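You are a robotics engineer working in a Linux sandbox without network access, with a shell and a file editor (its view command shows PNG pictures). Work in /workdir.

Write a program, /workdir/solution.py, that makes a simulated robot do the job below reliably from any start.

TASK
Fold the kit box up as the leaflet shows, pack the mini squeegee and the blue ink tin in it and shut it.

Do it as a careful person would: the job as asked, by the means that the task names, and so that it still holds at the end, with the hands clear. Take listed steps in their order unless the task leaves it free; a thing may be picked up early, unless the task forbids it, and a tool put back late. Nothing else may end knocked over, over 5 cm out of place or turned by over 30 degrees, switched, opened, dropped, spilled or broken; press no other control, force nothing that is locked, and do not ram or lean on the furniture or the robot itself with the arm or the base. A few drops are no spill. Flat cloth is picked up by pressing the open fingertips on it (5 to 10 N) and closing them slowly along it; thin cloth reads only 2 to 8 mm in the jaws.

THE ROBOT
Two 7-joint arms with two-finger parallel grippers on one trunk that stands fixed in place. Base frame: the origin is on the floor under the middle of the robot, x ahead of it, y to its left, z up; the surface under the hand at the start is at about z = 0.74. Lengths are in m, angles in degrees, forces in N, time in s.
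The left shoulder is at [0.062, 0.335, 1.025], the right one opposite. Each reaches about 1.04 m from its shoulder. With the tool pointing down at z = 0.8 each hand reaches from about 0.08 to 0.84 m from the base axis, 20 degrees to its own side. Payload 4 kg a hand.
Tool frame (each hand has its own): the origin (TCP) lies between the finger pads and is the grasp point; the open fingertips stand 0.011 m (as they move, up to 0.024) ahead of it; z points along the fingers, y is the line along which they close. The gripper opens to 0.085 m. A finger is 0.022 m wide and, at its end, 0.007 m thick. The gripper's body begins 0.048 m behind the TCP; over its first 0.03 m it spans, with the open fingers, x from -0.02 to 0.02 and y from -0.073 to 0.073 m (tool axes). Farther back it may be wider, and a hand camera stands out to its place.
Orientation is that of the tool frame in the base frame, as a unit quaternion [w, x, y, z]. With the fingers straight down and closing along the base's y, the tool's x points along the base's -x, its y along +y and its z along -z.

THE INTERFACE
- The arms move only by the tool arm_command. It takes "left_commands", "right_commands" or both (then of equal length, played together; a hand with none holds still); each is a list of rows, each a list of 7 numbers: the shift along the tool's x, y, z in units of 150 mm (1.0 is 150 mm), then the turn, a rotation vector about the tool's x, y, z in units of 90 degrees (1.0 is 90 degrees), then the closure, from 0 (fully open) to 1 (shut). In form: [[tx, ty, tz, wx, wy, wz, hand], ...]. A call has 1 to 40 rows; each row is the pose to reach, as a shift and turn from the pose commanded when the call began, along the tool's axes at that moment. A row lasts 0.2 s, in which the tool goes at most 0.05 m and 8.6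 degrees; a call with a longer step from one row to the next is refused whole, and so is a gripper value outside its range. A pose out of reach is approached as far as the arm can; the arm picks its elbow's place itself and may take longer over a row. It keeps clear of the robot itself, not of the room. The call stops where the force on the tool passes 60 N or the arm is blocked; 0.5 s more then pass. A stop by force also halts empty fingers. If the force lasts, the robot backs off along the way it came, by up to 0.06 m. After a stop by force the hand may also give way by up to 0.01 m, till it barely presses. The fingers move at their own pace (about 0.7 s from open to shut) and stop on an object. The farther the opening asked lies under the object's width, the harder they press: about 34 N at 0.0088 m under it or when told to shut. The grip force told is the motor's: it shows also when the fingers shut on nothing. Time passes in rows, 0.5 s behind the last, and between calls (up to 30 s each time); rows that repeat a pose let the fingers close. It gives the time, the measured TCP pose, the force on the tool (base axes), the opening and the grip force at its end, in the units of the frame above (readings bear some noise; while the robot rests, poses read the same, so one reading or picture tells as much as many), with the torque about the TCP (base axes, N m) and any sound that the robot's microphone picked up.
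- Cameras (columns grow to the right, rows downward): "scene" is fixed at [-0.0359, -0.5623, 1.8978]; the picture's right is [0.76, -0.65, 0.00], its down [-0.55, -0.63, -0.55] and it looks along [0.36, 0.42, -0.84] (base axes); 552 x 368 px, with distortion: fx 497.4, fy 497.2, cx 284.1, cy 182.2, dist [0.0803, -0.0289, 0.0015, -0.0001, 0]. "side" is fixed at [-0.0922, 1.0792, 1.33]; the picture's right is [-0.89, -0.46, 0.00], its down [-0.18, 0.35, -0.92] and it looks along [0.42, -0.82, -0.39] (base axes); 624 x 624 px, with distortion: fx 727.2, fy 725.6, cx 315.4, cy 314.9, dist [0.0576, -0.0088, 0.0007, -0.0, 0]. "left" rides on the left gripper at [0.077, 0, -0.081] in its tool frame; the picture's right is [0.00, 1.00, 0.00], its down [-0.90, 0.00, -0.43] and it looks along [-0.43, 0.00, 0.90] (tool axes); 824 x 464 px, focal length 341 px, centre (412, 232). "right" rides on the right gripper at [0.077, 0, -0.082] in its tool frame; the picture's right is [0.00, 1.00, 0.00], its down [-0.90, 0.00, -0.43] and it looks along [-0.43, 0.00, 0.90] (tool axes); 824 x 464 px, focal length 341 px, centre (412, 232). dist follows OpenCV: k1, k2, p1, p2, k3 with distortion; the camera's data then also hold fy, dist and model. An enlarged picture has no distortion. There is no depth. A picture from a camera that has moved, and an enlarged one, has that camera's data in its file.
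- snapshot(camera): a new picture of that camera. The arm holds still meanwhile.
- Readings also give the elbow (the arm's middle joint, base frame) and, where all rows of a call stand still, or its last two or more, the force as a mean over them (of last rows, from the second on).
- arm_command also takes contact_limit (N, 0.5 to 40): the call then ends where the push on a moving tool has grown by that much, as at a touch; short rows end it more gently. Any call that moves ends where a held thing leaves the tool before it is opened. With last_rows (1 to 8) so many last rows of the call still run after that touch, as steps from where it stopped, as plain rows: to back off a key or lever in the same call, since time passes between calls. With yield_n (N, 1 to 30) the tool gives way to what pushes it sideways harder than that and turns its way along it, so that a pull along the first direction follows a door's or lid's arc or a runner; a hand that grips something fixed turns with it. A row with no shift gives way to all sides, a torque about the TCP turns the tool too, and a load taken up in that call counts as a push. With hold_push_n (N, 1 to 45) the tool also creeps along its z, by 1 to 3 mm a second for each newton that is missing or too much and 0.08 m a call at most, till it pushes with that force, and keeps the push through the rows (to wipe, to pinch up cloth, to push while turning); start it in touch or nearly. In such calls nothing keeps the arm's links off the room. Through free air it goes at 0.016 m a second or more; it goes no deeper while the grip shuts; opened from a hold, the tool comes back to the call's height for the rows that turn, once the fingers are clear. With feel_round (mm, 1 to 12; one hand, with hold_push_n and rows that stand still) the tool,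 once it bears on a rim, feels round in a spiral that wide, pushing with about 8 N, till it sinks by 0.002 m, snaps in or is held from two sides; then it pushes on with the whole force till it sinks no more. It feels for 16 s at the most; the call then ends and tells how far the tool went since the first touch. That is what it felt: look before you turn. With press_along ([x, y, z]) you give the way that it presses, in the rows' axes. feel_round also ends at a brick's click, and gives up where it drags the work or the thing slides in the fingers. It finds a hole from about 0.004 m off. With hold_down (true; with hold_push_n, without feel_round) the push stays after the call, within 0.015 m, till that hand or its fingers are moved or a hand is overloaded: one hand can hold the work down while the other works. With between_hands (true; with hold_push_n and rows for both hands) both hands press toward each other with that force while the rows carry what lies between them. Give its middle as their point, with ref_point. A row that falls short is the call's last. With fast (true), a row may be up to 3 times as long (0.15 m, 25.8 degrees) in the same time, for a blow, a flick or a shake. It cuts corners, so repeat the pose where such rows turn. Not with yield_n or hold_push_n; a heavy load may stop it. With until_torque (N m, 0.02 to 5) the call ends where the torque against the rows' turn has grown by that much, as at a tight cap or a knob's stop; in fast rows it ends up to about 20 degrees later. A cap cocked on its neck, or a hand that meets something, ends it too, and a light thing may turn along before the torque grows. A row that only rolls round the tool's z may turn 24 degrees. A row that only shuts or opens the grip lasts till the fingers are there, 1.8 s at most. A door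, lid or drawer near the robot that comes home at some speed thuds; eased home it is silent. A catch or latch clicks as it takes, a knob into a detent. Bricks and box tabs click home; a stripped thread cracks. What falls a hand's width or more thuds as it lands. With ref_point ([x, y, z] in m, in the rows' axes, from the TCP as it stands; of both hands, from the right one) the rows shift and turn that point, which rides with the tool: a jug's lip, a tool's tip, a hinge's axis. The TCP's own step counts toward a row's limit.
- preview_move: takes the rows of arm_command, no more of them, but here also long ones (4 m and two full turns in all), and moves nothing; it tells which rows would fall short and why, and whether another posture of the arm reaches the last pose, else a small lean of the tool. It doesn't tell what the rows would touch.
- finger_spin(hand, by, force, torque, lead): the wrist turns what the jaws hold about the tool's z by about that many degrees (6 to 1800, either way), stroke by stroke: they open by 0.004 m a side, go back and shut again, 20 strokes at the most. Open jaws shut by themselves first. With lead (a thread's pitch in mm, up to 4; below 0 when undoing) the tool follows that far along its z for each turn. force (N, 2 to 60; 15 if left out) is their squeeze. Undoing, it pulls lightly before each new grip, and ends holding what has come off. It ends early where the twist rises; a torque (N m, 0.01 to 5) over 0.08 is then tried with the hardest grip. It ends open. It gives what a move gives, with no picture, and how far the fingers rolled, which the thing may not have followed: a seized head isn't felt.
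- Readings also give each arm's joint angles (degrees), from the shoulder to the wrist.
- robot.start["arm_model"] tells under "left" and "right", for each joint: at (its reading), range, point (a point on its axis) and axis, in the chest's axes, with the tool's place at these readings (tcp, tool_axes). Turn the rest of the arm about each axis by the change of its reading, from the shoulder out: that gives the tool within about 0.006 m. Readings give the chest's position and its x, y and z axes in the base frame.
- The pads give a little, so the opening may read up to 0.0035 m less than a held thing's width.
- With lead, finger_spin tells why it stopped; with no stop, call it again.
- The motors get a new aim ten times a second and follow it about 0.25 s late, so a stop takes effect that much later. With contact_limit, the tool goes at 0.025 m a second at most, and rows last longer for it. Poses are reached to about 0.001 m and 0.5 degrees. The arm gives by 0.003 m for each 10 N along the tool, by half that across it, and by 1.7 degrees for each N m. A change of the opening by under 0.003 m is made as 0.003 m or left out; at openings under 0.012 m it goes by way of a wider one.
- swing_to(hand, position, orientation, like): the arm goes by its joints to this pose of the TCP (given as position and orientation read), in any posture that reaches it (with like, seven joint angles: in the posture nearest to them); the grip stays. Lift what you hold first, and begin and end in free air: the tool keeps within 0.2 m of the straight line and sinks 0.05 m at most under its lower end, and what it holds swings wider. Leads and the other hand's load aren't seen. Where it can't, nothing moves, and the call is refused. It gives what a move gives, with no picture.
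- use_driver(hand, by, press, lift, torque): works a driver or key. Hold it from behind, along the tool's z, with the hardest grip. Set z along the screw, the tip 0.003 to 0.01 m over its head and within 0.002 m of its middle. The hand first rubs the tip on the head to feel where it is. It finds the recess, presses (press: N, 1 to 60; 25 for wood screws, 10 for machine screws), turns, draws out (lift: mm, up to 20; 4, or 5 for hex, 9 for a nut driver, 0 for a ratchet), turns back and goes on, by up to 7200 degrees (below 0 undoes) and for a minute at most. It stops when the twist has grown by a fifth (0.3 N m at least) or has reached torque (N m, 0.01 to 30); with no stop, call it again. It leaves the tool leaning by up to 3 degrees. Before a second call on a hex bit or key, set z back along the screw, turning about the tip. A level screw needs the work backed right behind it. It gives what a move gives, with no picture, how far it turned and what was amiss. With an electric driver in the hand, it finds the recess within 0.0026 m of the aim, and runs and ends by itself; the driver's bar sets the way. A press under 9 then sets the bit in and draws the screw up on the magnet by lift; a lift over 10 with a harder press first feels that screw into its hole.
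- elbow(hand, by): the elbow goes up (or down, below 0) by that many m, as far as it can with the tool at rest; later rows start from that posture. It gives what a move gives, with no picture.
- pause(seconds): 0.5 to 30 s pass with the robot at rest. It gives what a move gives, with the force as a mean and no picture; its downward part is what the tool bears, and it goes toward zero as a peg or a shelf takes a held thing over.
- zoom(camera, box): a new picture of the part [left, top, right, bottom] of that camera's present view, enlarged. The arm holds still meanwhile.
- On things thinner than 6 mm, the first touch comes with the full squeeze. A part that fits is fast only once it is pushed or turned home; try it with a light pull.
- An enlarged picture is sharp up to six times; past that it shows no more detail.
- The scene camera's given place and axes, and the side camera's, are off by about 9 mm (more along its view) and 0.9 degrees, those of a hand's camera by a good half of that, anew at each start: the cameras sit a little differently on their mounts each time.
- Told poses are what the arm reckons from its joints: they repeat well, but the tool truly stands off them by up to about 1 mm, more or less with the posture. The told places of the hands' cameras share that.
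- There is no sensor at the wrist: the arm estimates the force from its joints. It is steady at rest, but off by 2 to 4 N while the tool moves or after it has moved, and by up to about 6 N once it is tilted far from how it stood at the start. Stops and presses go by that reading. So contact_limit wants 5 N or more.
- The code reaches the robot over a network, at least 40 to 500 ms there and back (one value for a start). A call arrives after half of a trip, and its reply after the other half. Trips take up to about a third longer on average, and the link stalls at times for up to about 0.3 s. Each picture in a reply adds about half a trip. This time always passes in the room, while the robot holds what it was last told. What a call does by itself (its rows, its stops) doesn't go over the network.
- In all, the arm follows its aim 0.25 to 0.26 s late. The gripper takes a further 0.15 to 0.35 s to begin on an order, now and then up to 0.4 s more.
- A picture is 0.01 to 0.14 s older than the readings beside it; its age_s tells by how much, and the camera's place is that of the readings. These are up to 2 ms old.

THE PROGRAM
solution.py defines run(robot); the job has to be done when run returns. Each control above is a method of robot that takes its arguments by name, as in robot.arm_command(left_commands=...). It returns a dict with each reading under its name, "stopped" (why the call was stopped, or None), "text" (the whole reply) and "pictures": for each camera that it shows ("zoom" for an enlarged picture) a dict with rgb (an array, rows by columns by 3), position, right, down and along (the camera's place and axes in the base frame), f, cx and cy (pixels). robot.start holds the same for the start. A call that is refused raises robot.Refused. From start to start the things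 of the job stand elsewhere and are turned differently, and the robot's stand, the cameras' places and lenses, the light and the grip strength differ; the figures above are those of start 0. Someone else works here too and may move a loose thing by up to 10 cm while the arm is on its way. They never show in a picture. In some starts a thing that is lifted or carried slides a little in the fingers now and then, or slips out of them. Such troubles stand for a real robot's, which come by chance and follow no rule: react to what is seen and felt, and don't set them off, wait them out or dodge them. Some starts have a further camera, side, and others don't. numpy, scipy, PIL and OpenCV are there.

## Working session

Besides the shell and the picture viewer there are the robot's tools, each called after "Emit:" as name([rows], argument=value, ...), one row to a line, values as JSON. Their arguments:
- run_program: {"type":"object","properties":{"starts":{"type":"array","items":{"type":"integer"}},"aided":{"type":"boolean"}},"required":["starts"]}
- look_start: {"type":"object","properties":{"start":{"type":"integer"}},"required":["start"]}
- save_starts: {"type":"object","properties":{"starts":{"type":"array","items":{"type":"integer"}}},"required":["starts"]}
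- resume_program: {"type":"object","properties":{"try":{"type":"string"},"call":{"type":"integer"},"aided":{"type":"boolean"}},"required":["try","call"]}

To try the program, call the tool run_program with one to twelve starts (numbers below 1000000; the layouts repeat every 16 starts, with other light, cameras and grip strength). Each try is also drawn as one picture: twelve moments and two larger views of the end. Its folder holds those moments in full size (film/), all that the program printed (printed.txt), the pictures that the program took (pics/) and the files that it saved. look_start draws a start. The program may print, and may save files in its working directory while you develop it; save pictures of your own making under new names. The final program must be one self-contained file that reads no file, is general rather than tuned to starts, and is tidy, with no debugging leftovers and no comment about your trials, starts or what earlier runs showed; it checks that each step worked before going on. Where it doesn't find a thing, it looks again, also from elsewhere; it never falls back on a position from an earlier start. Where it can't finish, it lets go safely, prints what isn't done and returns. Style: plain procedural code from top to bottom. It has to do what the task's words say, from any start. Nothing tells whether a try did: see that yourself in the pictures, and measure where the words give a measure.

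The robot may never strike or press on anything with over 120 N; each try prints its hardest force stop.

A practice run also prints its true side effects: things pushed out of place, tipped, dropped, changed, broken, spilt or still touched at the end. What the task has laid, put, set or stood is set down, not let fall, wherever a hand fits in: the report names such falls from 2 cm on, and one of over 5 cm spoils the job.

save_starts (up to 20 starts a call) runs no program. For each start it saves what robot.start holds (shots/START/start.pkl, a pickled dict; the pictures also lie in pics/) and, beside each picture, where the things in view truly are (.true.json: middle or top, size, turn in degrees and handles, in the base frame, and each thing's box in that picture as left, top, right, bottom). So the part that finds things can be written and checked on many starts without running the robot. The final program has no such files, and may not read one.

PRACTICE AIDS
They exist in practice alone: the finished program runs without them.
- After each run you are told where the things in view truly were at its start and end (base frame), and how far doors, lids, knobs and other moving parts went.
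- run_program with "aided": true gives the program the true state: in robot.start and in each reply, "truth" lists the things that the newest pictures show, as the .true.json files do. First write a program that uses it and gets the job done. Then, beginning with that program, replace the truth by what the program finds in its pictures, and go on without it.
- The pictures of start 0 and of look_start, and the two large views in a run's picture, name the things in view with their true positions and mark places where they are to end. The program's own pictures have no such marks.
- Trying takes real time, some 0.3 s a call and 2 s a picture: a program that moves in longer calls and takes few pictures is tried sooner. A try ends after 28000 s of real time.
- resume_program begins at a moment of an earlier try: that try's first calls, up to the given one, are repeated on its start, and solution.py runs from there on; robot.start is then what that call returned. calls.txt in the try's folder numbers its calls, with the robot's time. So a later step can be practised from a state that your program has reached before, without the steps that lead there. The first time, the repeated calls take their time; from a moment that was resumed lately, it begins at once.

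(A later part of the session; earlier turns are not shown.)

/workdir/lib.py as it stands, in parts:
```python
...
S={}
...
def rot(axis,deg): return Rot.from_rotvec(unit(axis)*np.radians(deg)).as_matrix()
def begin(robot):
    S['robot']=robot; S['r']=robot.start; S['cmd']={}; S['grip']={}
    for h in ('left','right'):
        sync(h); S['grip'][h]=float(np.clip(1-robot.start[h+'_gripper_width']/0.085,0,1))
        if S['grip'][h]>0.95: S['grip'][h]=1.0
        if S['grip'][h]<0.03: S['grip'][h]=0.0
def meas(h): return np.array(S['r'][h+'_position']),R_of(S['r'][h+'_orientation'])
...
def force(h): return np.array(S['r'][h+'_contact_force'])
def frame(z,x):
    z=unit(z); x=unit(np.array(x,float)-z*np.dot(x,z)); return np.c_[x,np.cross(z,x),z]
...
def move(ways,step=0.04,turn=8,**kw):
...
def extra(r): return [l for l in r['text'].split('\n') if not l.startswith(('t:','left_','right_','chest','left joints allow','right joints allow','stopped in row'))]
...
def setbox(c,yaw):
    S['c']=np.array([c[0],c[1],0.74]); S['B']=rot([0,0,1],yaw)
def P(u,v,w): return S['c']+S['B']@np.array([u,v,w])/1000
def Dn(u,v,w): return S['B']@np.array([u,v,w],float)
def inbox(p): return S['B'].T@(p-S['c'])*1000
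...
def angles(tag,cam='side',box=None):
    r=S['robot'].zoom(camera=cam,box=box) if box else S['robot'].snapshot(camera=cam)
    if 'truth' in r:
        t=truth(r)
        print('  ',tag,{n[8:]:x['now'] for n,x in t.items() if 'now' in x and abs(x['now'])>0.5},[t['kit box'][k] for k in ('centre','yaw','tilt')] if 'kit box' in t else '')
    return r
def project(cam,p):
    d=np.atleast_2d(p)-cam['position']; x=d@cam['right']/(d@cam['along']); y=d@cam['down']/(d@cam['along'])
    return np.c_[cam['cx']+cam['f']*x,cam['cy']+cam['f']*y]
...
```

```bash
cd /workdir; cat > e1.py <<'E'
def run(robot):
    begin(robot)
    RR=frame([0,0,-1],[-1,0,0])
    RL=rot([0,0,1],-45)@rot([0,1,0],-64.5)@RR
    T=np.array([0.62,-0.12,1.0])
    move({'right':[(T,RR,1)]})
    cam=T+np.array([-0.25,0.25,0.0])
    move({'left':[(cam-RL@np.array([0.077,0,-0.081]),RL,0)]})
    for g in (1,0):
        for a in (-45,-135):
            move({'right':[(T,rot([0,0,1],a)@RR,g)]*5})
            c=robot.snapshot(camera='left')['pictures']['left']
            x,y=project(c,T)[0]; print(x,y,meas('right'))
            robot.zoom(camera='left',box=[int(x-70),int(y-35),int(x+70),int(y+44)])
            robot.zoom(camera='left',box=[int(x-220),int(y-33),int(x+220),int(min(464,y+215))])
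E
cat lib.py e1.py > solution.py
```

```text
(no output)
```

Emit:
run_program(starts=[12])

```text
start 12: the program ran to its end; ended at 25 s after 18 calls; force stops 0; side effects: none; picture: runs/006_start12/film.png
truly, at the start (base frame, m): kit box middle [0.476, 0.139, 0.741], turned -8.0 degrees; mini squeegee middle [0.454, -0.241, 0.748], turned -89.0 degrees; kit box inside top [0.477, 0.141, 0.743], turned -8.0 degrees; blue ink tin middle [0.452, -0.135, 0.748], turned -110.0 degrees; kit box back wall middle [0.49, 0.239, 0.741], turned to -0.0 degrees (shut 90.0, open 0.0); kit box lid middle [0.503, 0.334, 0.741], turned to 0.0 degrees (shut 90.0, open 0.0); kit box left back ear middle [0.375, 0.251, 0.741], turned to 0.0 degrees (shut 90.0, open 0.0); kit box right back ear middle [0.604, 0.221, 0.741], turned to 0.0 degrees (shut 90.0, open 0.0); kit box left lid wing middle [0.4, 0.351, 0.741], turned to 0.0 degrees (shut 90.0, open 0.0); kit box right lid wing middle [0.606, 0.323, 0.741], turned to 0.0 degrees (shut 90.0, open 0.0); kit box left side middle [0.362, 0.155, 0.741], turned to -0.0 degrees (shut 90.0, open 0.0); kit box right side middle [0.591, 0.124, 0.741], turned to -0.0 degrees (shut 90.0, open 0.0); kit box lid flap middle [0.515, 0.424, 0.741], turned to -0.0 degrees (shut 90.0, open 0.0); kit box front wall middle [0.463, 0.039, 0.741], turned to -0.0 degrees (shut 90.0, open 0.0); kit box inner wall middle [0.454, -0.024, 0.741], turned to -0.0 degrees (shut 90.0, open 0.0); kit box left front ear middle [0.349, 0.058, 0.741], turned to -0.0 degrees (shut 90.0, open 0.0)
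truly, at the end (base frame, m): kit box middle [0.476, 0.139, 0.741], turned -8.0 degrees; mini squeegee middle [0.454, -0.241, 0.748], turned -89.0 degrees; kit box inside top [0.477, 0.141, 0.743], turned -8.0 degrees; blue ink tin middle [0.452, -0.135, 0.748], turned -110.0 degrees; kit box front wall middle [0.463, 0.039, 0.741], turned to -0.0 degrees (shut 90.0, open 0.0); kit box wall top middle [0.459, 0.007, 0.741], turned to -0.0 degrees (shut 90.0, open 0.0); kit box right front ear middle [0.578, 0.027, 0.741], turned to -0.0 degrees (shut 90.0, open 0.0); kit box inner wall middle [0.454, -0.024, 0.741], turned to -0.0 degrees (shut 90.0, open 0.0); kit box left front ear middle [0.349, 0.058, 0.741], turned to -0.0 degrees (shut 90.0, open 0.0); kit box left side middle [0.362, 0.155, 0.741], turned to -0.0 degrees (shut 90.0, open 0.0); kit box right side middle [0.591, 0.124, 0.741], turned to -0.0 degrees (shut 90.0, open 0.0); kit box back wall middle [0.49, 0.239, 0.741], turned to -0.0 degrees (shut 90.0, open 0.0); kit box left back ear middle [0.375, 0.251, 0.741], turned to 0.0 degrees (shut 90.0, open 0.0); kit box right back ear middle [0.604, 0.221, 0.741], turned to 0.0 degrees (shut 90.0, open 0.0); box leaflet middle [0.828, 0.168, 0.873], turned -87.0 degrees; kit box lid middle [0.503, 0.334, 0.741], turned to 0.0 degrees (shut 90.0, open 0.0)
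truly, parts that move: kit box back wall turns from 90 (shut) to 0 (open) degrees: -0 at the start, -0 to -0 on the way, -0 at the end; kit box lid turns from 90 (shut) to 0 (open) degrees: 0 at the start, 0 to 0 on the way, 0 at the end; kit box left back ear turns from 90 (shut) to 0 (open) degrees: 0 at the start, 0 to 0 on the way, 0 at the end; kit box right back ear turns from 90 (shut) to 0 (open) degrees: 0 at the start, 0 to 0 on the way, 0 at the end; kit box left lid wing turns from 90 (shut) to 0 (open) degrees: 0 at the start, 0 to 0 on the way, 0 at the end; kit box right lid wing turns from 90 (shut) to 0 (open) degrees: 0 at the start, 0 to 0 on the way, 0 at the end; kit box left side turns from 90 (shut) to 0 (open) degrees: -0 at the start, -0 to -0 on the way, -0 at the end; kit box right side turns from 90 (shut) to 0 (open) degrees: -0 at the start, -0 to -0 on the way, -0 at the end
409.9195177877621 231.5671272604697 (array([ 0.62, -0.12,  1.  ]), array([[-0.708,  0.706, -0.002],
       [ 0.706,  0.708,  0.001],
       [ 0.002, -0.001, -1.   ]]))
411.94983876161695 231.56764919182268 (array([ 0.62 , -0.121,  1.   ]), array([[ 0.707,  0.707, -0.002],
       [ 0.707, -0.707,  0.004],
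       [ 0.002, -0.004, -1.   ]]))
411.94983876161695 231.56764919182268 (array([ 0.62, -0.12,  1.  ]), array([[-0.707,  0.707,  0.002],
       [ 0.707,  0.707,  0.004],
       [ 0.002,  0.004, -1.   ]]))
411.94983876161695 231.56764919182268 (array([ 0.62, -0.12,  1.  ]), array([[ 0.705,  0.709, -0.001],
       [ 0.709, -0.705,  0.002],
       [ 0.001, -0.002, -1.   ]]))
```

```bash
cd /workdir; python3 - <<'E'
import cv2,numpy as np,glob,json
fs=sorted(glob.glob('runs/006_start12/pics/*zoom.png'))
def ruler(f):
    im=cv2.imread(f);j=json.load(open(f[:-3]+'json'));T=np.array([0.62,-0.12,1.0]);r=np.array(j['right'])
    k=j['f']/0.3535/1000
    step=10 if k>3 else 50
    for a in range(-200,201,step):
        for b in range(-250,50,step):
            d=T+r*a/1000-np.array([0,0,b/1000])-j['position'];z=d@j['along']
            cv2.circle(im,(int(round(j['cx']+j['f']*(d@r)/z)),int(round(j['cy']+j['f']*(d@j['down'])/z))),2,(0,0,255) if a or b else (0,255,255),-1)
    return im[::-1,::-1]
a=[ruler(f) for f in fs]
cv2.imwrite('tmp/a.png',np.vstack([np.hstack([a[0],a[2]]),np.hstack([a[4],a[6]])]))
cv2.imwrite('tmp/b.png',np.vstack([np.hstack([a[1],a[3]]),np.hstack([a[5],a[7]])]))
E
```

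```text
(no output)
```

View /workdir/tmp/a.png

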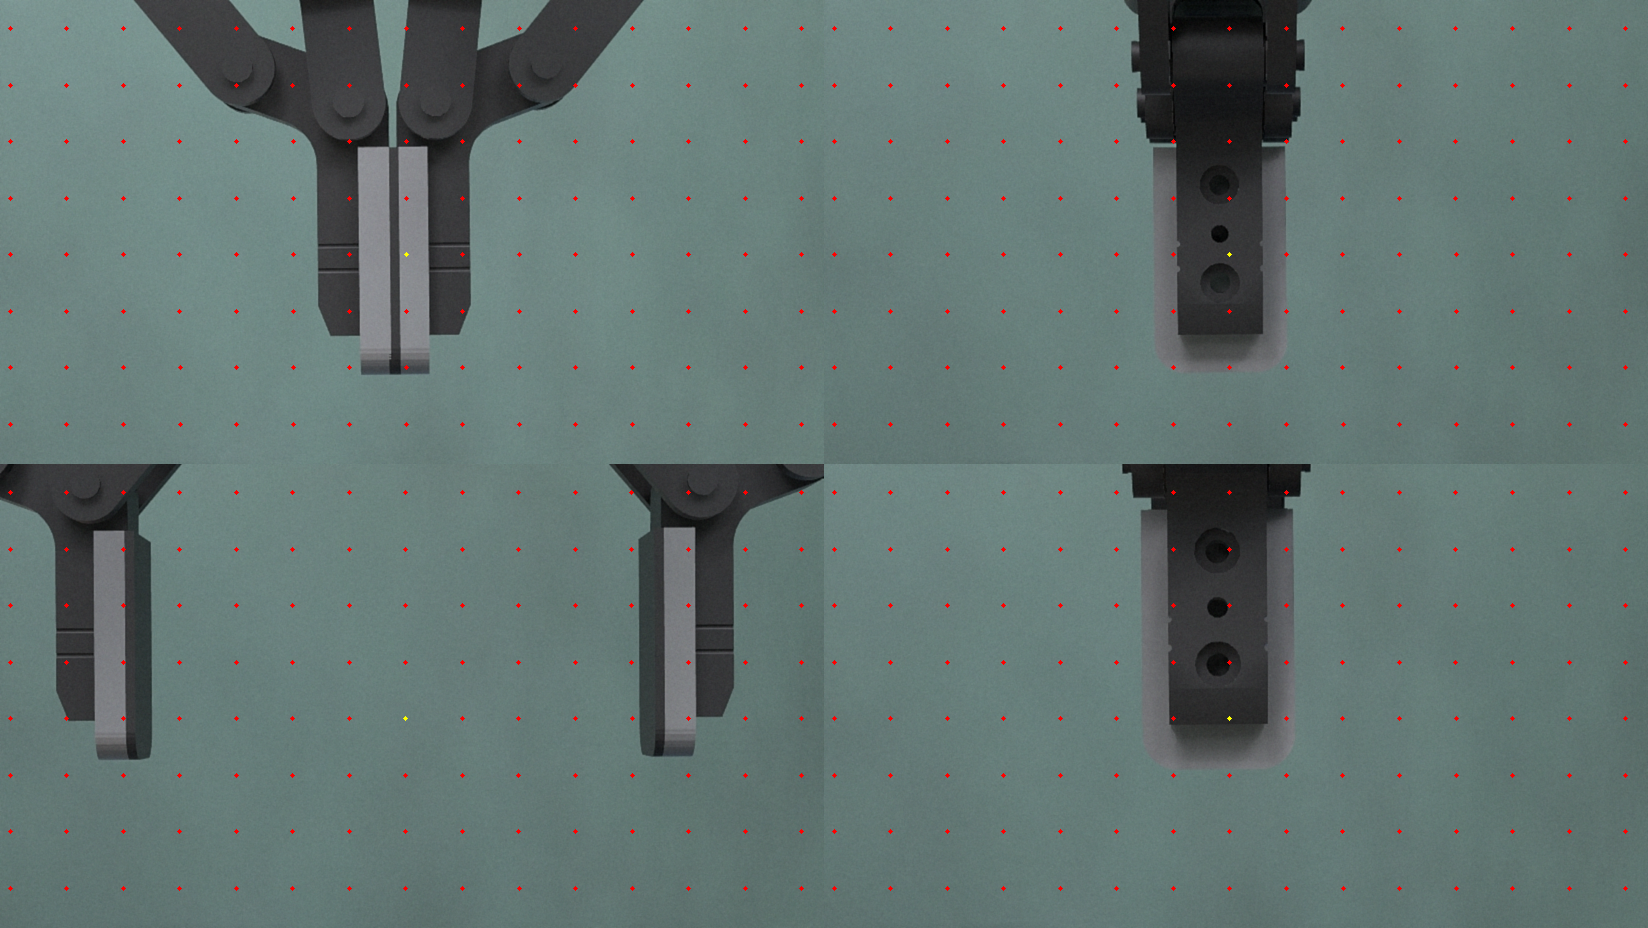

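View /workdir/tmp/b.png

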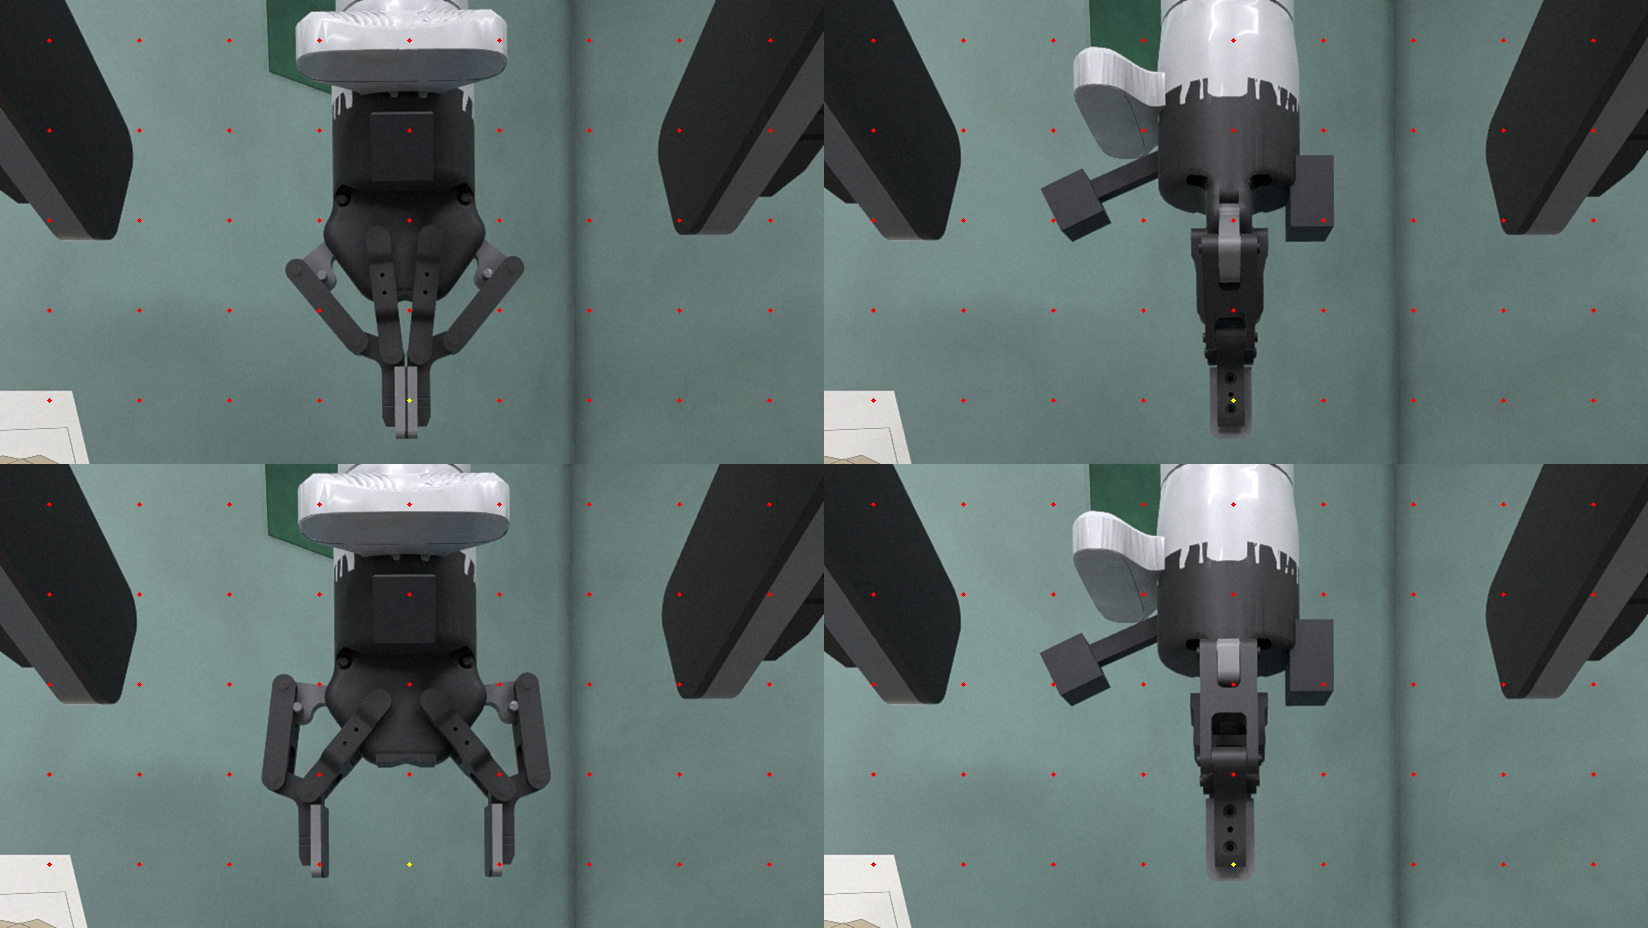

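```bash
cd /workdir; cat >> lib.py <<'E'
def tipz(w): return 24-56.8+np.sqrt(57**2-(w/2-5)**2)
def pose(p,R,w=0,x=0,y=0,z=0):
    return (p-R@np.array([x,y,tipz(w)+z])/1000,R,float(np.clip(1-w/85,0,1)))
def where(h,w=0,x=0,y=0,z=0):
    p,R=meas(h); return inbox(p+R@np.array([x,y,tipz(w)+z])/1000)
def Fb(h): return np.round(S['B'].T@force(h),1)
def cs(a): return np.cos(np.radians(a))
def sn(a): return np.sin(np.radians(a))
def hold(h,u,v,R,w,F=20,top=70):
    move({h:[pose(P(u,v,top),R,w),pose(P(u,v,18),R,w)]})
    move({h:[pose(P(u,v,0),R,w)]},step=0.003,contact_limit=6)
    p,R=S['cmd'][h]
    move({h:[(p,R,S['grip'][h])]*6},hold_push_n=F,hold_down=True,press_along=[float(x) for x in R.T@np.array([0,0,-1.])])
    print('hold',h,where(h,w),Fb(h),extra(S['r']))
E
cat > e1.py <<'E'
def run(robot):
    begin(robot)
    setbox((0.4762,0.1393),-8.0)
    RL=frame(Dn(0,-sn(40),-cs(40)),Dn(0,-1,0))
    move({'left':[pose(P(0,50,150),RL,85)],'right':[pose(P(-150,-150,200),frame([0,0,-1],Dn(0,-1,0)),85)]})
    hold('left',0,50,RL,85)
    angles('start','left')
    E=144.8
    for name,w,tilt,push in (('outer',0,0,1.0),('outer',0,-8,1.0),('inner',85,6,1.0),('inner',85,15,1.0)):
        R=frame(Dn(sn(tilt),0,-cs(tilt)),Dn(0,-1,0))
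        sy=np.sign(R[:,1]@Dn(1,0,0))
        y=sy*6.5 if name=='outer' else -sy*w/2
        f=lambda u,z: pose(P(u,-30,z),R,w,0,y)
        move({'right':[f(-E-5,70),f(-E-5,10)]})
        move({'right':[f(-E-5,-5)]},step=0.002,contact_limit=6)
        z=where('right',w,0,y)[2]; print(name,tilt,'touch',where('right',w,0,y),Fb('right'))
        move({'right':[f(-E-4,z+0.5)]})
        print('   up',where('right',w,0,y),Fb('right'))
        move({'right':[f(-E+4,z+0.5)]},step=0.001,contact_limit=6)
        u=where('right',w,0,y)[0]; print('   edge',where('right',w,0,y),Fb('right'),S['r']['stopped'],S['r']['right_gripper_width'])
        for a in (3,10,20):
            move({'right':[f(u+push+58*(1-cs(a)),z+0.5+58*sn(a))]},step=0.002)
            print('   arc',a,where('right',w,0,y),Fb('right'))
            angles('','left')
        move({'right':[f(u-15,25)]})
        angles('released','left')
E
cat lib.py e1.py > solution.py
```

```text
(no output)
```

Emit:
run_program(starts=[12], aided=true)

```text
start 12: the program ran to its end; ended at 70 s after 53 calls; force stops 0; side effects: kit is still touched; picture: runs/007_start12/film.png
truly, at the start (base frame, m): kit box middle [0.476, 0.139, 0.741], turned -8.0 degrees; mini squeegee middle [0.454, -0.241, 0.748], turned -89.0 degrees; kit box inside top [0.477, 0.141, 0.743], turned -8.0 degrees; blue ink tin middle [0.452, -0.135, 0.748], turned -110.0 degrees; kit box back wall middle [0.49, 0.239, 0.741], turned to -0.0 degrees (shut 90.0, open 0.0); kit box lid middle [0.503, 0.334, 0.741], turned to 0.0 degrees (shut 90.0, open 0.0); kit box left back ear middle [0.375, 0.251, 0.741], turned to 0.0 degrees (shut 90.0, open 0.0); kit box right back ear middle [0.604, 0.221, 0.741], turned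 to 0.0 degrees (shut 90.0, open 0.0); kit box left lid wing middle [0.4, 0.351, 0.741], turned to 0.0 degrees (shut 90.0, open 0.0); kit box right lid wing middle [0.606, 0.323, 0.741], turned to 0.0 degrees (shut 90.0, open 0.0); kit box left side middle [0.362, 0.155, 0.741], turned to -0.0 degrees (shut 90.0, open 0.0); kit box right side middle [0.591, 0.124, 0.741], turned to -0.0 degrees (shut 90.0, open 0.0); kit box lid flap middle [0.515, 0.424, 0.741], turned to -0.0 degrees (shut 90.0, open 0.0); kit box front wall middle [0.463, 0.039, 0.741], turned to -0.0 degrees (shut 90.0, open 0.0); kit box inner wall middle [0.454, -0.024, 0.741], turned to -0.0 degrees (shut 90.0, open 0.0); kit box left front ear middle [0.349, 0.058, 0.741], turned to -0.0 degrees (shut 90.0, open 0.0)
truly, at the end (base frame, m): kit box middle [0.477, 0.139, 0.741], turned -8.0 degrees; mini squeegee middle [0.454, -0.241, 0.748], turned -89.0 degrees; kit box inside top [0.477, 0.14, 0.743], turned -8.0 degrees; blue ink tin middle [0.452, -0.135, 0.748], turned -110.0 degrees; kit box back wall middle [0.49, 0.239, 0.741], turned to 0.1 degrees (shut 90.0, open 0.0); kit box left side middle [0.362, 0.154, 0.742], turned to 0.6 degrees (shut 90.0, open 0.0); kit box left front ear middle [0.35, 0.057, 0.742], turned to -0.0 degrees (shut 90.0, open 0.0); kit box right back ear middle [0.604, 0.22, 0.742], turned to 0.1 degrees (shut 90.0, open 0.0); kit box left back ear middle [0.375, 0.251, 0.742], turned to 0.1 degrees (shut 90.0, open 0.0); kit box right side middle [0.592, 0.123, 0.742], turned to 0.1 degrees (shut 90.0, open 0.0); kit box lid middle [0.503, 0.333, 0.742], turned to -0.1 degrees (shut 90.0, open 0.0); kit box front wall middle [0.464, 0.039, 0.742],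 turned to -0.0 degrees (shut 90.0, open 0.0); kit box wall top middle [0.459, 0.007, 0.742], turned to -0.0 degrees (shut 90.0, open 0.0); kit box right lid wing middle [0.606, 0.323, 0.742], turned to -0.0 degrees (shut 90.0, open 0.0); kit box left lid wing middle [0.401, 0.35, 0.742], turned to 0.0 degrees (shut 90.0, open 0.0); kit box inner wall middle [0.455, -0.025, 0.742], turned to -0.0 degrees (shut 90.0, open 0.0)
truly, parts that move: kit box back wall turns from 90 (shut) to 0 (open) degrees: -0 at the start, -0 to 0.1 on the way, 0.1 at the end; kit box lid turns from 90 (shut) to 0 (open) degrees: 0 at the start, -0.1 to 0 on the way, -0.1 at the end; kit box left back ear turns from 90 (shut) to 0 (open) degrees: 0 at the start, 0 to 0.1 on the way, 0.1 at the end; kit box right back ear turns from 90 (shut) to 0 (open) degrees: 0 at the start, 0 to 0.1 on the way, 0.1 at the end; kit box left lid wing turns from 90 (shut) to 0 (open) degrees: 0 at the start, 0 to 0 on the way, 0 at the end; kit box right lid wing turns from 90 (shut) to 0 (open) degrees: 0 at the start, 0 to 0 on the way, -0 at the end; kit box left side turns from 90 (shut) to 0 (open) degrees: -0 at the start, -0 to 3.6 on the way, 0.6 at the end; kit box right side turns from 90 (shut) to 0 (open) degrees: -0 at the start, -0 to 0.1 on the way, 0.1 at the end
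hold left [ 0.287 49.584  9.237] [-1.5  2.1 20.2] []
   start {} [[0.476, 0.139, 0.741], -8.0, 0]
outer 0 touch [-149.798  -31.378   -0.487] [-0.1  1.1  0.3]
   up [-149.527  -29.449    0.093] [ 0.   1.3 -0.2]
   edge [-142.159  -29.423    1.793] [-1.4  0.5  3.4] None 0.0
   arc 3 [-141.183  -30.167    2.213] [0.1 1.1 0.5]
    {} [[0.476, 0.139, 0.741], -8.0, 0]
   arc 10 [-139.781  -29.364   10.013] [ 0.6  0.5 -1.5]
    {} [[0.476, 0.139, 0.741], -8.0, 0]
   arc 20 [-137.761  -29.815   20.193] [ 0.9  0.7 -0.3]
    {} [[0.476, 0.139, 0.741], -8.0, 0]
   released {} [[0.476, 0.139, 0.741], -8.0, 0]
outer -8 touch [-150.272  -29.985   -1.059] [ 0.3  0.3 -0.1]
   up [-148.623  -29.796   -0.649] [-0.3  0.5 -0.3]
   edge [-143.655  -29.692   -0.357] [-1.8  0.1 -1.1] None 0.0
   arc 3 [-143.39   -29.667    1.951] [-2.3 -0.  -1.2]
    {'left side': 2.5} [[0.477, 0.139, 0.741], -8.0, 0]
   arc 10 [-141.651  -29.326    9.56 ] [ 0.1  0.9 -1.1]
    {'left side': 0.7} [[0.477, 0.139, 0.741], -8.0, 0]
   arc 20 [-139.232  -29.289   19.66 ] [ 0.2 -0.4  0.1]
    {'left side': 0.7} [[0.477, 0.139, 0.741], -8.0, 0]
   released {'left side': 0.7} [[0.477, 0.139, 0.741], -8.0, 0]
inner 6 touch [-149.714  -29.341    0.719] [2.5 0.1 2. ]
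   up [-147.976  -29.976    1.418] [1.1 1.7 0.7]
   edge [-143.132  -30.6      0.89 ] [-2.3 -0.8  0.4] None 0.085
   arc 3 [-142.998  -30.603    3.633] [-2.9  1.5 -0.8]
    {'left side': 3.6} [[0.477, 0.139, 0.741], -8.0, 0]
   arc 10 [-140.686  -30.343   11.474] [ 1.3 -0.1 -1. ]
    {} [[0.477, 0.139, 0.741], -8.0, 0]
   arc 20 [-138.962  -31.111   20.474] [-0.3  0.6 -0.3]
    {} [[0.477, 0.139, 0.741], -8.0, 0]
   released {} [[0.477, 0.139, 0.741], -8.0, 0]
inner 15 touch [-149.835  -30.717    1.232] [-0.3  0.6  3.3]
   up [-149.081  -29.202    1.824] [-0.2  1.1 -0.1]
   edge [-142.648  -29.404    1.532] [-1.8  0.6 -0.5] None 0.085
   arc 3 [-142.473  -29.424    4.018] [-2.   2.  -1.4]
    {'left side': 3.0} [[0.477, 0.139, 0.741], -8.0, 0]
   arc 10 [-140.82   -29.475   11.968] [ 0.3  1.7 -0.6]
    {'left side': 0.6} [[0.477, 0.139, 0.741], -8.0, 0]
   arc 20 [-138.797  -29.494   21.468] [ 0.2 -0.4 -0.7]
    {'left side': 0.6} [[0.477, 0.139, 0.741], -8.0, 0]
   released {'left side': 0.6} [[0.477, 0.139, 0.741], -8.0, 0]
```

```bash
cd /workdir; cat >> lib.py <<'E'
def closeup(tag,cam,at,half=30):
    p,R=meas(cam)
    c=dict(position=p+R@np.array([0.077,0,-0.081]),right=R@[0,1,0],down=R@[-0.9023,0,-0.431],along=R@[-0.431,0,0.9023],f=341,cx=412,cy=232)
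    x,y=project(c,P(*at))[0]; h=half/1000*341/((P(*at)-c['position'])@c['along'])
    x=np.clip(x,h,824-h); y=np.clip(y,h*0.563,464-h*0.563)
    return angles(tag,cam,[int(x-h),int(y-h*0.563),int(x+h),int(y+h*0.563)])
E
cat > e1.py <<'E'
def run(robot):
    begin(robot)
    setbox((0.4762,0.1393),-8.0)
    RL=frame(Dn(0,-sn(50),-cs(50)),Dn(0,-1,0))
    move({'left':[pose(P(0,50,150),RL,85)],'right':[pose(P(-150,-150,200),frame([0,0,-1],Dn(0,-1,0)),85)]})
    hold('left',0,50,RL,85,25)
    E=144.8
    for name,w,tilt,push in (('inner',85,6,8.0),):
        R=frame(Dn(sn(tilt),0,-cs(tilt)),Dn(0,-1,0))
        sy=np.sign(R[:,1]@Dn(1,0,0))
        y=sy*6.5 if name=='outer' else -sy*w/2
        f=lambda u,z: pose(P(u,-30,z),R,w,0,y)
        move({'right':[f(-E-5,70),f(-E-5,10)]})
        move({'right':[f(-E-5,-5)]},step=0.002,contact_limit=6)
        z=where('right',w,0,y)[2]; print(name,tilt,'touch',where('right',w,0,y),Fb('right'))
        for d in range(-2,int(push)+1,2):
            move({'right':[f(-E+d,z-0.3)]})
            print('   in',d,where('right',w,0,y),Fb('right'),S['r']['right_gripper_width'],where('left',85),Fb('left'))
        closeup('','left',(-E,-20,3))
        for h in (1,2,3,4,5,6,8,10,14):
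            move({'right':[f(-E+push+58-np.sqrt(58**2-h*h),z+h)]},step=0.002)
            print('   up',h,where('right',w,0,y),Fb('right'),Fb('left'))
            closeup('','left',(-E,-20,3+h))
E
cat lib.py e1.py > solution.py
cat > mont.py <<'E'
import sys,glob,cv2,numpy as np
run=sorted(glob.glob('runs/%03d_*'%int(sys.argv[1])))[0]
pat=sys.argv[2] if len(sys.argv)>2 else 'zoom'
cols=int(sys.argv[3]) if len(sys.argv)>3 else 3
fs=[f for f in sorted(glob.glob(run+'/pics/*.png')) if any(p in f.split('/')[-1] for p in pat.split(',')) and not f.split('/')[-1].startswith('000')] if pat!='film' else sorted(glob.glob(run+'/film/*.png'))
if len(sys.argv)>4: fs=eval('fs['+sys.argv[4]+']')
W=1500//cols; ims=[]
for f in fs:
    im=cv2.imread(f); H=int(W*im.shape[0]/im.shape[1]); im=cv2.resize(im,(W,H),interpolation=cv2.INTER_AREA)
    cv2.putText(im,f.split('/')[-1][:-4],(3,14),0,0.5,(0,255,255),1); ims.append(im)
rows=[]
for i in range(0,len(ims),cols):
    r=ims[i:i+cols]; H=max(x.shape[0] for x in r)
    r=[np.vstack([x,np.zeros((H-x.shape[0],W,3),np.uint8)]) for x in r]+[np.zeros((H,W,3),np.uint8)]*(cols-len(r))
    rows.append(np.hstack(r))
cv2.imwrite('tmp/a.png',np.vstack(rows)); print(len(fs))
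E
```

```text
(no output)
```

Emit:
run_program(starts=[12], aided=true)

```text
start 12: the program ran to its end; ended at 33 s after 31 calls; force stops 0; side effects: kit is still touched; kit left side is still touched; picture: runs/008_start12/film.png
truly, at the start (base frame, m): kit box middle [0.476, 0.139, 0.741], turned -8.0 degrees; mini squeegee middle [0.454, -0.241, 0.748], turned -89.0 degrees; kit box inside top [0.477, 0.141, 0.743], turned -8.0 degrees; blue ink tin middle [0.452, -0.135, 0.748], turned -110.0 degrees; kit box back wall middle [0.49, 0.239, 0.741], turned to -0.0 degrees (shut 90.0, open 0.0); kit box lid middle [0.503, 0.334, 0.741], turned to 0.0 degrees (shut 90.0, open 0.0); kit box left back ear middle [0.375, 0.251, 0.741], turned to 0.0 degrees (shut 90.0, open 0.0); kit box right back ear middle [0.604, 0.221, 0.741], turned to 0.0 degrees (shut 90.0, open 0.0); kit box left lid wing middle [0.4, 0.351, 0.741], turned to 0.0 degrees (shut 90.0, open 0.0); kit box right lid wing middle [0.606, 0.323, 0.741], turned to 0.0 degrees (shut 90.0, open 0.0); kit box left side middle [0.362, 0.155, 0.741], turned to -0.0 degrees (shut 90.0, open 0.0); kit box right side middle [0.591, 0.124, 0.741], turned to -0.0 degrees (shut 90.0, open 0.0); kit box lid flap middle [0.515, 0.424, 0.741], turned to -0.0 degrees (shut 90.0, open 0.0); kit box front wall middle [0.463, 0.039, 0.741], turned to -0.0 degrees (shut 90.0, open 0.0); kit box inner wall middle [0.454, -0.024, 0.741], turned to -0.0 degrees (shut 90.0, open 0.0); kit box left front ear middle [0.349, 0.058, 0.741], turned to -0.0 degrees (shut 90.0, open 0.0)
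truly, at the end (base frame, m): kit box middle [0.479, 0.139, 0.741], turned -7.0 degrees; mini squeegee middle [0.454, -0.241, 0.748], turned -89.0 degrees; kit box inside top [0.479, 0.141, 0.743], turned -7.0 degrees; blue ink tin middle [0.452, -0.135, 0.748], turned -110.0 degrees; kit box left side middle [0.365, 0.154, 0.748], turned to 13.0 degrees (shut 90.0, open 0.0); kit box back wall middle [0.492, 0.239, 0.741], turned to 0.2 degrees (shut 90.0, open 0.0); kit box left front ear middle [0.352, 0.057, 0.748], turned to -0.0 degrees (shut 90.0, open 0.0); kit box left back ear middle [0.377, 0.25, 0.748], turned to 0.1 degrees (shut 90.0, open 0.0); kit box right back ear middle [0.606, 0.221, 0.742], turned to 0.1 degrees (shut 90.0, open 0.0); kit box front wall middle [0.466, 0.039, 0.742], turned to 0.0 degrees (shut 90.0, open 0.0); kit box right side middle [0.593, 0.124, 0.742], turned to 0.1 degrees (shut 90.0, open 0.0); kit box lid middle [0.504, 0.333, 0.742], turned to -0.1 degrees (shut 90.0, open 0.0); kit box wall top middle [0.462, 0.007, 0.742], turned to -0.0 degrees (shut 90.0, open 0.0); kit box inner wall middle [0.458, -0.025, 0.742], turned to -0.0 degrees (shut 90.0, open 0.0); kit box right lid wing middle [0.607, 0.323, 0.742], turned to -0.0 degrees (shut 90.0, open 0.0); kit box left lid wing middle [0.401, 0.35, 0.742], turned to -0.0 degrees (shut 90.0, open 0.0)
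truly, parts that move: kit box back wall turns from 90 (shut) to 0 (open) degrees: -0 at the start, -0 to 0.2 on the way, 0.2 at the end; kit box lid turns from 90 (shut) to 0 (open) degrees: 0 at the start, -0.1 to 0 on the way, -0.1 at the end; kit box left back ear turns from 90 (shut) to 0 (open) degrees: 0 at the start, 0 to 0.1 on the way, 0.1 at the end; kit box right back ear turns from 90 (shut) to 0 (open) degrees: 0 at the start, 0 to 0.1 on the way, 0.1 at the end; kit box left lid wing turns from 90 (shut) to 0 (open) degrees: 0 at the start, 0 to 0 on the way, -0 at the end; kit box right lid wing turns from 90 (shut) to 0 (open) degrees: 0 at the start, 0 to 0 on the way, -0 at the end; kit box left side turns from 90 (shut) to 0 (open) degrees: -0 at the start, -0 to 13 on the way, 13 at the end; kit box right side turns from 90 (shut) to 0 (open) degrees: -0 at the start, -0 to 0.1 on the way, 0.1 at the end
hold left [ 0.183 49.704 10.521] [-3.4  1.7 24.5] []
inner 6 touch [-150.274  -30.684    0.911] [0.  0.  0.5]
   in -2 [-147.818  -29.731    0.673] [-1.6  1.4  1.2] 0.085 [ 0.276 49.714 10.526] [-3.1  1.7 24.5]
   in 0 [-145.133  -30.043    0.673] [0.1 0.9 1.2] 0.085 [ 0.289 49.615 10.526] [-3.   1.5 24.4]
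   in 2 [-143.718  -30.164    0.673] [-1.5 -0.  -0.5] 0.085 [ 0.289 49.615 10.526] [-2.8  1.6 24.6]
   in 4 [-143.489  -30.045    0.589] [-4.9 -0.7  0.7] 0.085 [ 0.289 49.615 10.526] [-2.6  1.5 24.2]
   in 6 [-143.331  -30.138    0.605] [-6.2 -0.5 -0.3] 0.085 [ 0.388 49.629 10.526] [-2.7  1.6 24.2]
   in 8 [-142.636  -30.404    0.624] [-7.9 -0.7  0.1] 0.0854 [ 0.89  49.702 10.621] [-1.7  1.2 23.9]
    {} [[0.477, 0.139, 0.741], -8.0, 0]
   up 1 [-142.315  -30.407    0.732] [-7.9 -1.6 -0.3] [-0.9  1.1 23.8]
    {} [[0.478, 0.139, 0.741], -8.0, 0]
   up 2 [-141.842  -30.763    2.07 ] [-7.5 -1.4 -0.8] [-0.5  0.9 23.5]
    {'left side': 1.4} [[0.478, 0.139, 0.741], -7.0, 0]
   up 3 [-141.107  -30.963    3.67 ] [-6.   0.4 -2.1] [-0.1  0.9 23.5]
    {'left side': 2.9} [[0.478, 0.139, 0.741], -7.0, 0]
   up 4 [-140.974  -31.085    3.713] [-5.6 -0.9 -2.4] [-0.1  0.9 23.3]
    {'left side': 3.0} [[0.478, 0.139, 0.741], -7.0, 0]
   up 5 [-141.2    -30.915    4.713] [-6.2 -0.1 -2.2] [ 0.1  0.8 23.4]
    {'left side': 4.2} [[0.478, 0.139, 0.741], -7.0, 0]
   up 6 [-141.016  -30.788    5.813] [-5.5 -0.9 -2.1] [ 0.1  0.6 23.4]
    {'left side': 5.3} [[0.478, 0.139, 0.741], -7.0, 0]
   up 8 [-140.592  -30.93     7.913] [-5.9 -0.6 -1.8] [ 0.2  0.8 23.3]
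    {'left side': 7.2} [[0.478, 0.139, 0.741], -7.0, 0]
   up 10 [-140.309  -30.79     9.613] [-5.1 -0.5 -1.3] [ 0.4  0.8 23.3]
    {'left side': 8.9} [[0.479, 0.139, 0.741], -7.0, 0]
   up 14 [-139.486  -30.911   13.505] [-5.1 -1.3 -1.9] [ 0.3  0.6 23.4]
    {'left side': 13.0} [[0.479, 0.139, 0.741], -7.0, 0]
```

```bash
cd /workdir; cat > e1.py <<'E'
def run(robot):
    begin(robot)
    setbox((0.4762,0.1393),-8.0)
    RL=frame(Dn(0,-sn(40),-cs(40)),Dn(0,-1,0))
    move({'left':[pose(P(35,50,150),RL,70)],'right':[pose(P(-150,-150,200),frame([0,0,-1],Dn(0,-1,0)),85)]})
    hold('left',35,50,RL,70,30)
    E=144.8;w=85;tilt=5
    R=frame(Dn(sn(tilt),0,-cs(tilt)),Dn(0,-1,0))
    sy=np.sign(R[:,1]@Dn(1,0,0)); y=-sy*w/2
    f=lambda u,z: pose(P(u,-30,z),R,w,0,y)
    move({'right':[f(-E-5,70),f(-E-5,10)]})
    move({'right':[f(-E-5,-5)]},step=0.002,contact_limit=6)
    z=where('right',w,0,y)[2]
    move({'right':[f(-E+6.5,z-0.3),f(-E+7,z+8),f(-E+10,z+16),f(-E+16,z+22),f(-E+24,z+24)]},step=0.004)
    angles('lifted','left')
    for a in (60,90,105,120,135,150):
        if a<=90: way=[f(-86.4-58*cs(a)-1.5,28)]
        else: way=[f(-88,40),f(-86.4-42*cs(a)-1.5*sn(a),1.5+42*sn(a)-1.5*cs(a))]
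        move({'right':way},step=0.008)
        print(a,where('right',w,0,y),Fb('right'),extra(S['r']))
        angles('held','left')
        move({'right':[f(-100,42),f(-147,28)]},step=0.015)
        angles('released','left')
        if a in (90,150):
            robot.pause(seconds=20); angles('later','left')
E
cat lib.py e1.py > solution.py
```

```text
(no output)
```

Emit:
run_program(starts=[12], aided=true)

```text
start 12: the program ran to its end; ended at 94 s after 36 calls; force stops 0; side effects: kit is still touched; picture: runs/009_start12/film.png
truly, at the start (base frame, m): kit box middle [0.476, 0.139, 0.741], turned -8.0 degrees; mini squeegee middle [0.454, -0.241, 0.748], turned -89.0 degrees; kit box inside top [0.477, 0.141, 0.743], turned -8.0 degrees; blue ink tin middle [0.452, -0.135, 0.748], turned -110.0 degrees; kit box back wall middle [0.49, 0.239, 0.741], turned to -0.0 degrees (shut 90.0, open 0.0); kit box lid middle [0.503, 0.334, 0.741], turned to 0.0 degrees (shut 90.0, open 0.0); kit box left back ear middle [0.375, 0.251, 0.741], turned to 0.0 degrees (shut 90.0, open 0.0); kit box right back ear middle [0.604, 0.221, 0.741], turned to 0.0 degrees (shut 90.0, open 0.0); kit box left lid wing middle [0.4, 0.351, 0.741], turned to 0.0 degrees (shut 90.0, open 0.0); kit box right lid wing middle [0.606, 0.323, 0.741], turned to 0.0 degrees (shut 90.0, open 0.0); kit box left side middle [0.362, 0.155, 0.741], turned to -0.0 degrees (shut 90.0, open 0.0); kit box right side middle [0.591, 0.124, 0.741], turned to -0.0 degrees (shut 90.0, open 0.0); kit box lid flap middle [0.515, 0.424, 0.741], turned to -0.0 degrees (shut 90.0, open 0.0); kit box front wall middle [0.463, 0.039, 0.741], turned to -0.0 degrees (shut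 90.0, open 0.0); kit box inner wall middle [0.454, -0.024, 0.741], turned to -0.0 degrees (shut 90.0, open 0.0); kit box left front ear middle [0.349, 0.058, 0.741], turned to -0.0 degrees (shut 90.0, open 0.0)
truly, at the end (base frame, m): kit box middle [0.485, 0.139, 0.741], turned -7.0 degrees; mini squeegee middle [0.454, -0.241, 0.748], turned -89.0 degrees; kit box inside top [0.485, 0.14, 0.743], turned -7.0 degrees; blue ink tin middle [0.452, -0.135, 0.748], turned -110.0 degrees; kit box left side middle [0.37, 0.152, 0.745], turned to 6.4 degrees (shut 90.0, open 0.0); kit box back wall middle [0.497, 0.239, 0.741], turned to 0.2 degrees (shut 90.0, open 0.0); kit box left front ear middle [0.359, 0.055, 0.745], turned to -0.0 degrees (shut 90.0, open 0.0); kit box right back ear middle [0.611, 0.222, 0.742], turned to 0.2 degrees (shut 90.0, open 0.0); kit box right side middle [0.6, 0.125, 0.742], turned to 0.2 degrees (shut 90.0, open 0.0); kit box left back ear middle [0.382, 0.249, 0.745], turned to 0.1 degrees (shut 90.0, open 0.0); kit box front wall middle [0.473, 0.039, 0.742], turned to 0.5 degrees (shut 90.0, open 0.0); kit box lid middle [0.508, 0.334, 0.742], turned to -0.1 degrees (shut 90.0, open 0.0); kit box right lid wing middle [0.611, 0.325, 0.742], turned to 0.0 degrees (shut 90.0, open 0.0); kit box wall top middle [0.469, 0.007, 0.742], turned to -0.0 degrees (shut 90.0, open 0.0); kit box right front ear middle [0.588, 0.028, 0.742], turned to -0.0 degrees (shut 90.0, open 0.0); kit box inner wall middle [0.466, -0.025, 0.742], turned to -0.0 degrees (shut 90.0, open 0.0)
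truly, parts that move: kit box back wall turns from 90 (shut) to 0 (open) degrees: -0 at the start, -0 to 0.3 on the way, 0.2 at the end; kit box lid turns from 90 (shut) to 0 (open) degrees: 0 at the start, -0.3 to 0 on the way, -0.1 at the end; kit box left back ear turns from 90 (shut) to 0 (open) degrees: 0 at the start, 0 to 0.1 on the way, 0.1 at the end; kit box right back ear turns from 90 (shut) to 0 (open) degrees: 0 at the start, 0 to 0.2 on the way, 0.2 at the end; kit box left lid wing turns from 90 (shut) to 0 (open) degrees: 0 at the start, 0 to 0 on the way, -0 at the end; kit box right lid wing turns from 90 (shut) to 0 (open) degrees: 0 at the start, 0 to 0 on the way, 0 at the end; kit box left side turns from 90 (shut) to 0 (open) degrees: -0 at the start, -0 to 24.2 on the way, 6.4 at the end; kit box right side turns from 90 (shut) to 0 (open) degrees: -0 at the start, -0 to 0.2 on the way, 0.2 at the end
hold left [36.2  49.83  8.63] [-2.6  1.3 30.2] []
!! right None 0.0107 []
   lifted {'left side': 24.2} [[0.482, 0.139, 0.741], -7.0, 0]
!! right None 0.0098 []
60 [-106.836  -29.132   27.27 ] [ 0.  -0.3  1.5] []
   held {'left side': 6.3, 'front wall': 0.6} [[0.486, 0.139, 0.741], -6.0, 0]
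   released {'left side': 6.3, 'front wall': 0.6} [[0.486, 0.139, 0.741], -6.0, 0]
90 [-87.376 -30.114  28.675] [-0.8  1.  -1.4] []
   held {'left side': 6.4, 'front wall': 0.6} [[0.486, 0.139, 0.741], -6.0, 0]
   released {'left side': 6.4, 'front wall': 0.6} [[0.486, 0.139, 0.741], -6.0, 0]
   later {'left side': 6.4} [[0.486, 0.139, 0.741], -7.0, 0]
105 [-76.586 -30.011  43.075] [-0.5  0.  -0.8] []
   held {'left side': 6.4} [[0.485, 0.139, 0.741], -7.0, 0]
   released {'left side': 6.4} [[0.485, 0.139, 0.741], -7.0, 0]
120 [-66.134 -30.296  39.173] [ 1.8  1.6 -1. ] []
   held {'left side': 6.4} [[0.485, 0.139, 0.741], -7.0, 0]
   released {'left side': 6.4} [[0.485, 0.139, 0.741], -7.0, 0]
135 [-56.384 -30.183  32.738] [ 0.1  1.  -0.3] []
   held {'left side': 6.4} [[0.485, 0.139, 0.741], -7.0, 0]
   released {'left side': 6.4} [[0.485, 0.139, 0.741], -7.0, 0]
150 [-49.763 -30.599  24.029] [-0.3  0.8 -0.5] []
   held {'left side': 6.4} [[0.485, 0.139, 0.741], -7.0, 0]
   released {'left side': 6.4} [[0.485, 0.139, 0.741], -7.0, 0]
   later {'left side': 6.4} [[0.485, 0.139, 0.741], -7.0, 0]
```

```bash
cd /workdir; cat > e1.py <<'E'
def run(robot):
    begin(robot)
    setbox((0.4762,0.1393),-8.0)
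    RL=frame(Dn(0,-sn(40),-cs(40)),Dn(0,-1,0))
    move({'left':[pose(P(35,50,150),RL,70)],'right':[pose(P(-150,-150,200),frame([0,0,-1],Dn(0,-1,0)),85)]})
    hold('left',35,50,RL,70,30)
    E=144.8;w=85;tilt=5
    R=frame(Dn(sn(tilt),0,-cs(tilt)),Dn(0,-1,0))
    sy=np.sign(R[:,1]@Dn(1,0,0)); y=-sy*w/2
    f=lambda u,z: pose(P(u,-30,z),R,w,0,y)
    move({'right':[f(-E-5,70),f(-E-5,10)]})
    move({'right':[f(-E-5,-5)]},step=0.002,contact_limit=6)
    z=where('right',w,0,y)[2]
    move({'right':[f(-E+6.5,z-0.3)]+[f(-86.4-52*cs(a),z-0.3+(58-6.5*a/90)*sn(a)) for a in range(5,56,5)]},step=0.006)
    print(where('right',w,0,y),Fb('right'),extra(S['r']))
    angles('lifted','left')
    move({'right':[f(-150,45),f(-150,10)]},step=0.015)
    angles('released','left')
    for a in (70,90,105,120,135,150):
        if a<=90: way=[f(-125,14),f(-86.4-35*cs(a)-1.5,35*sn(a))]
        else: way=[f(-125,25),f(-88,40)]+[f(-86.4-42*cs(b)-1.5*sn(b),1.5+42*sn(b)-1.5*cs(b)) for b in range(105,a+1,15)]
        move({'right':way},step=0.008)
        print(a,where('right',w,0,y),Fb('right'),extra(S['r']))
        angles('held','left')
        move({'right':[f(-100,42),f(-147,20)]},step=0.015)
        angles('released','left')
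        if a in (90,150):
            robot.pause(seconds=20); angles('later','left')
E
cat lib.py e1.py > solution.py
```

```text
(no output)
```

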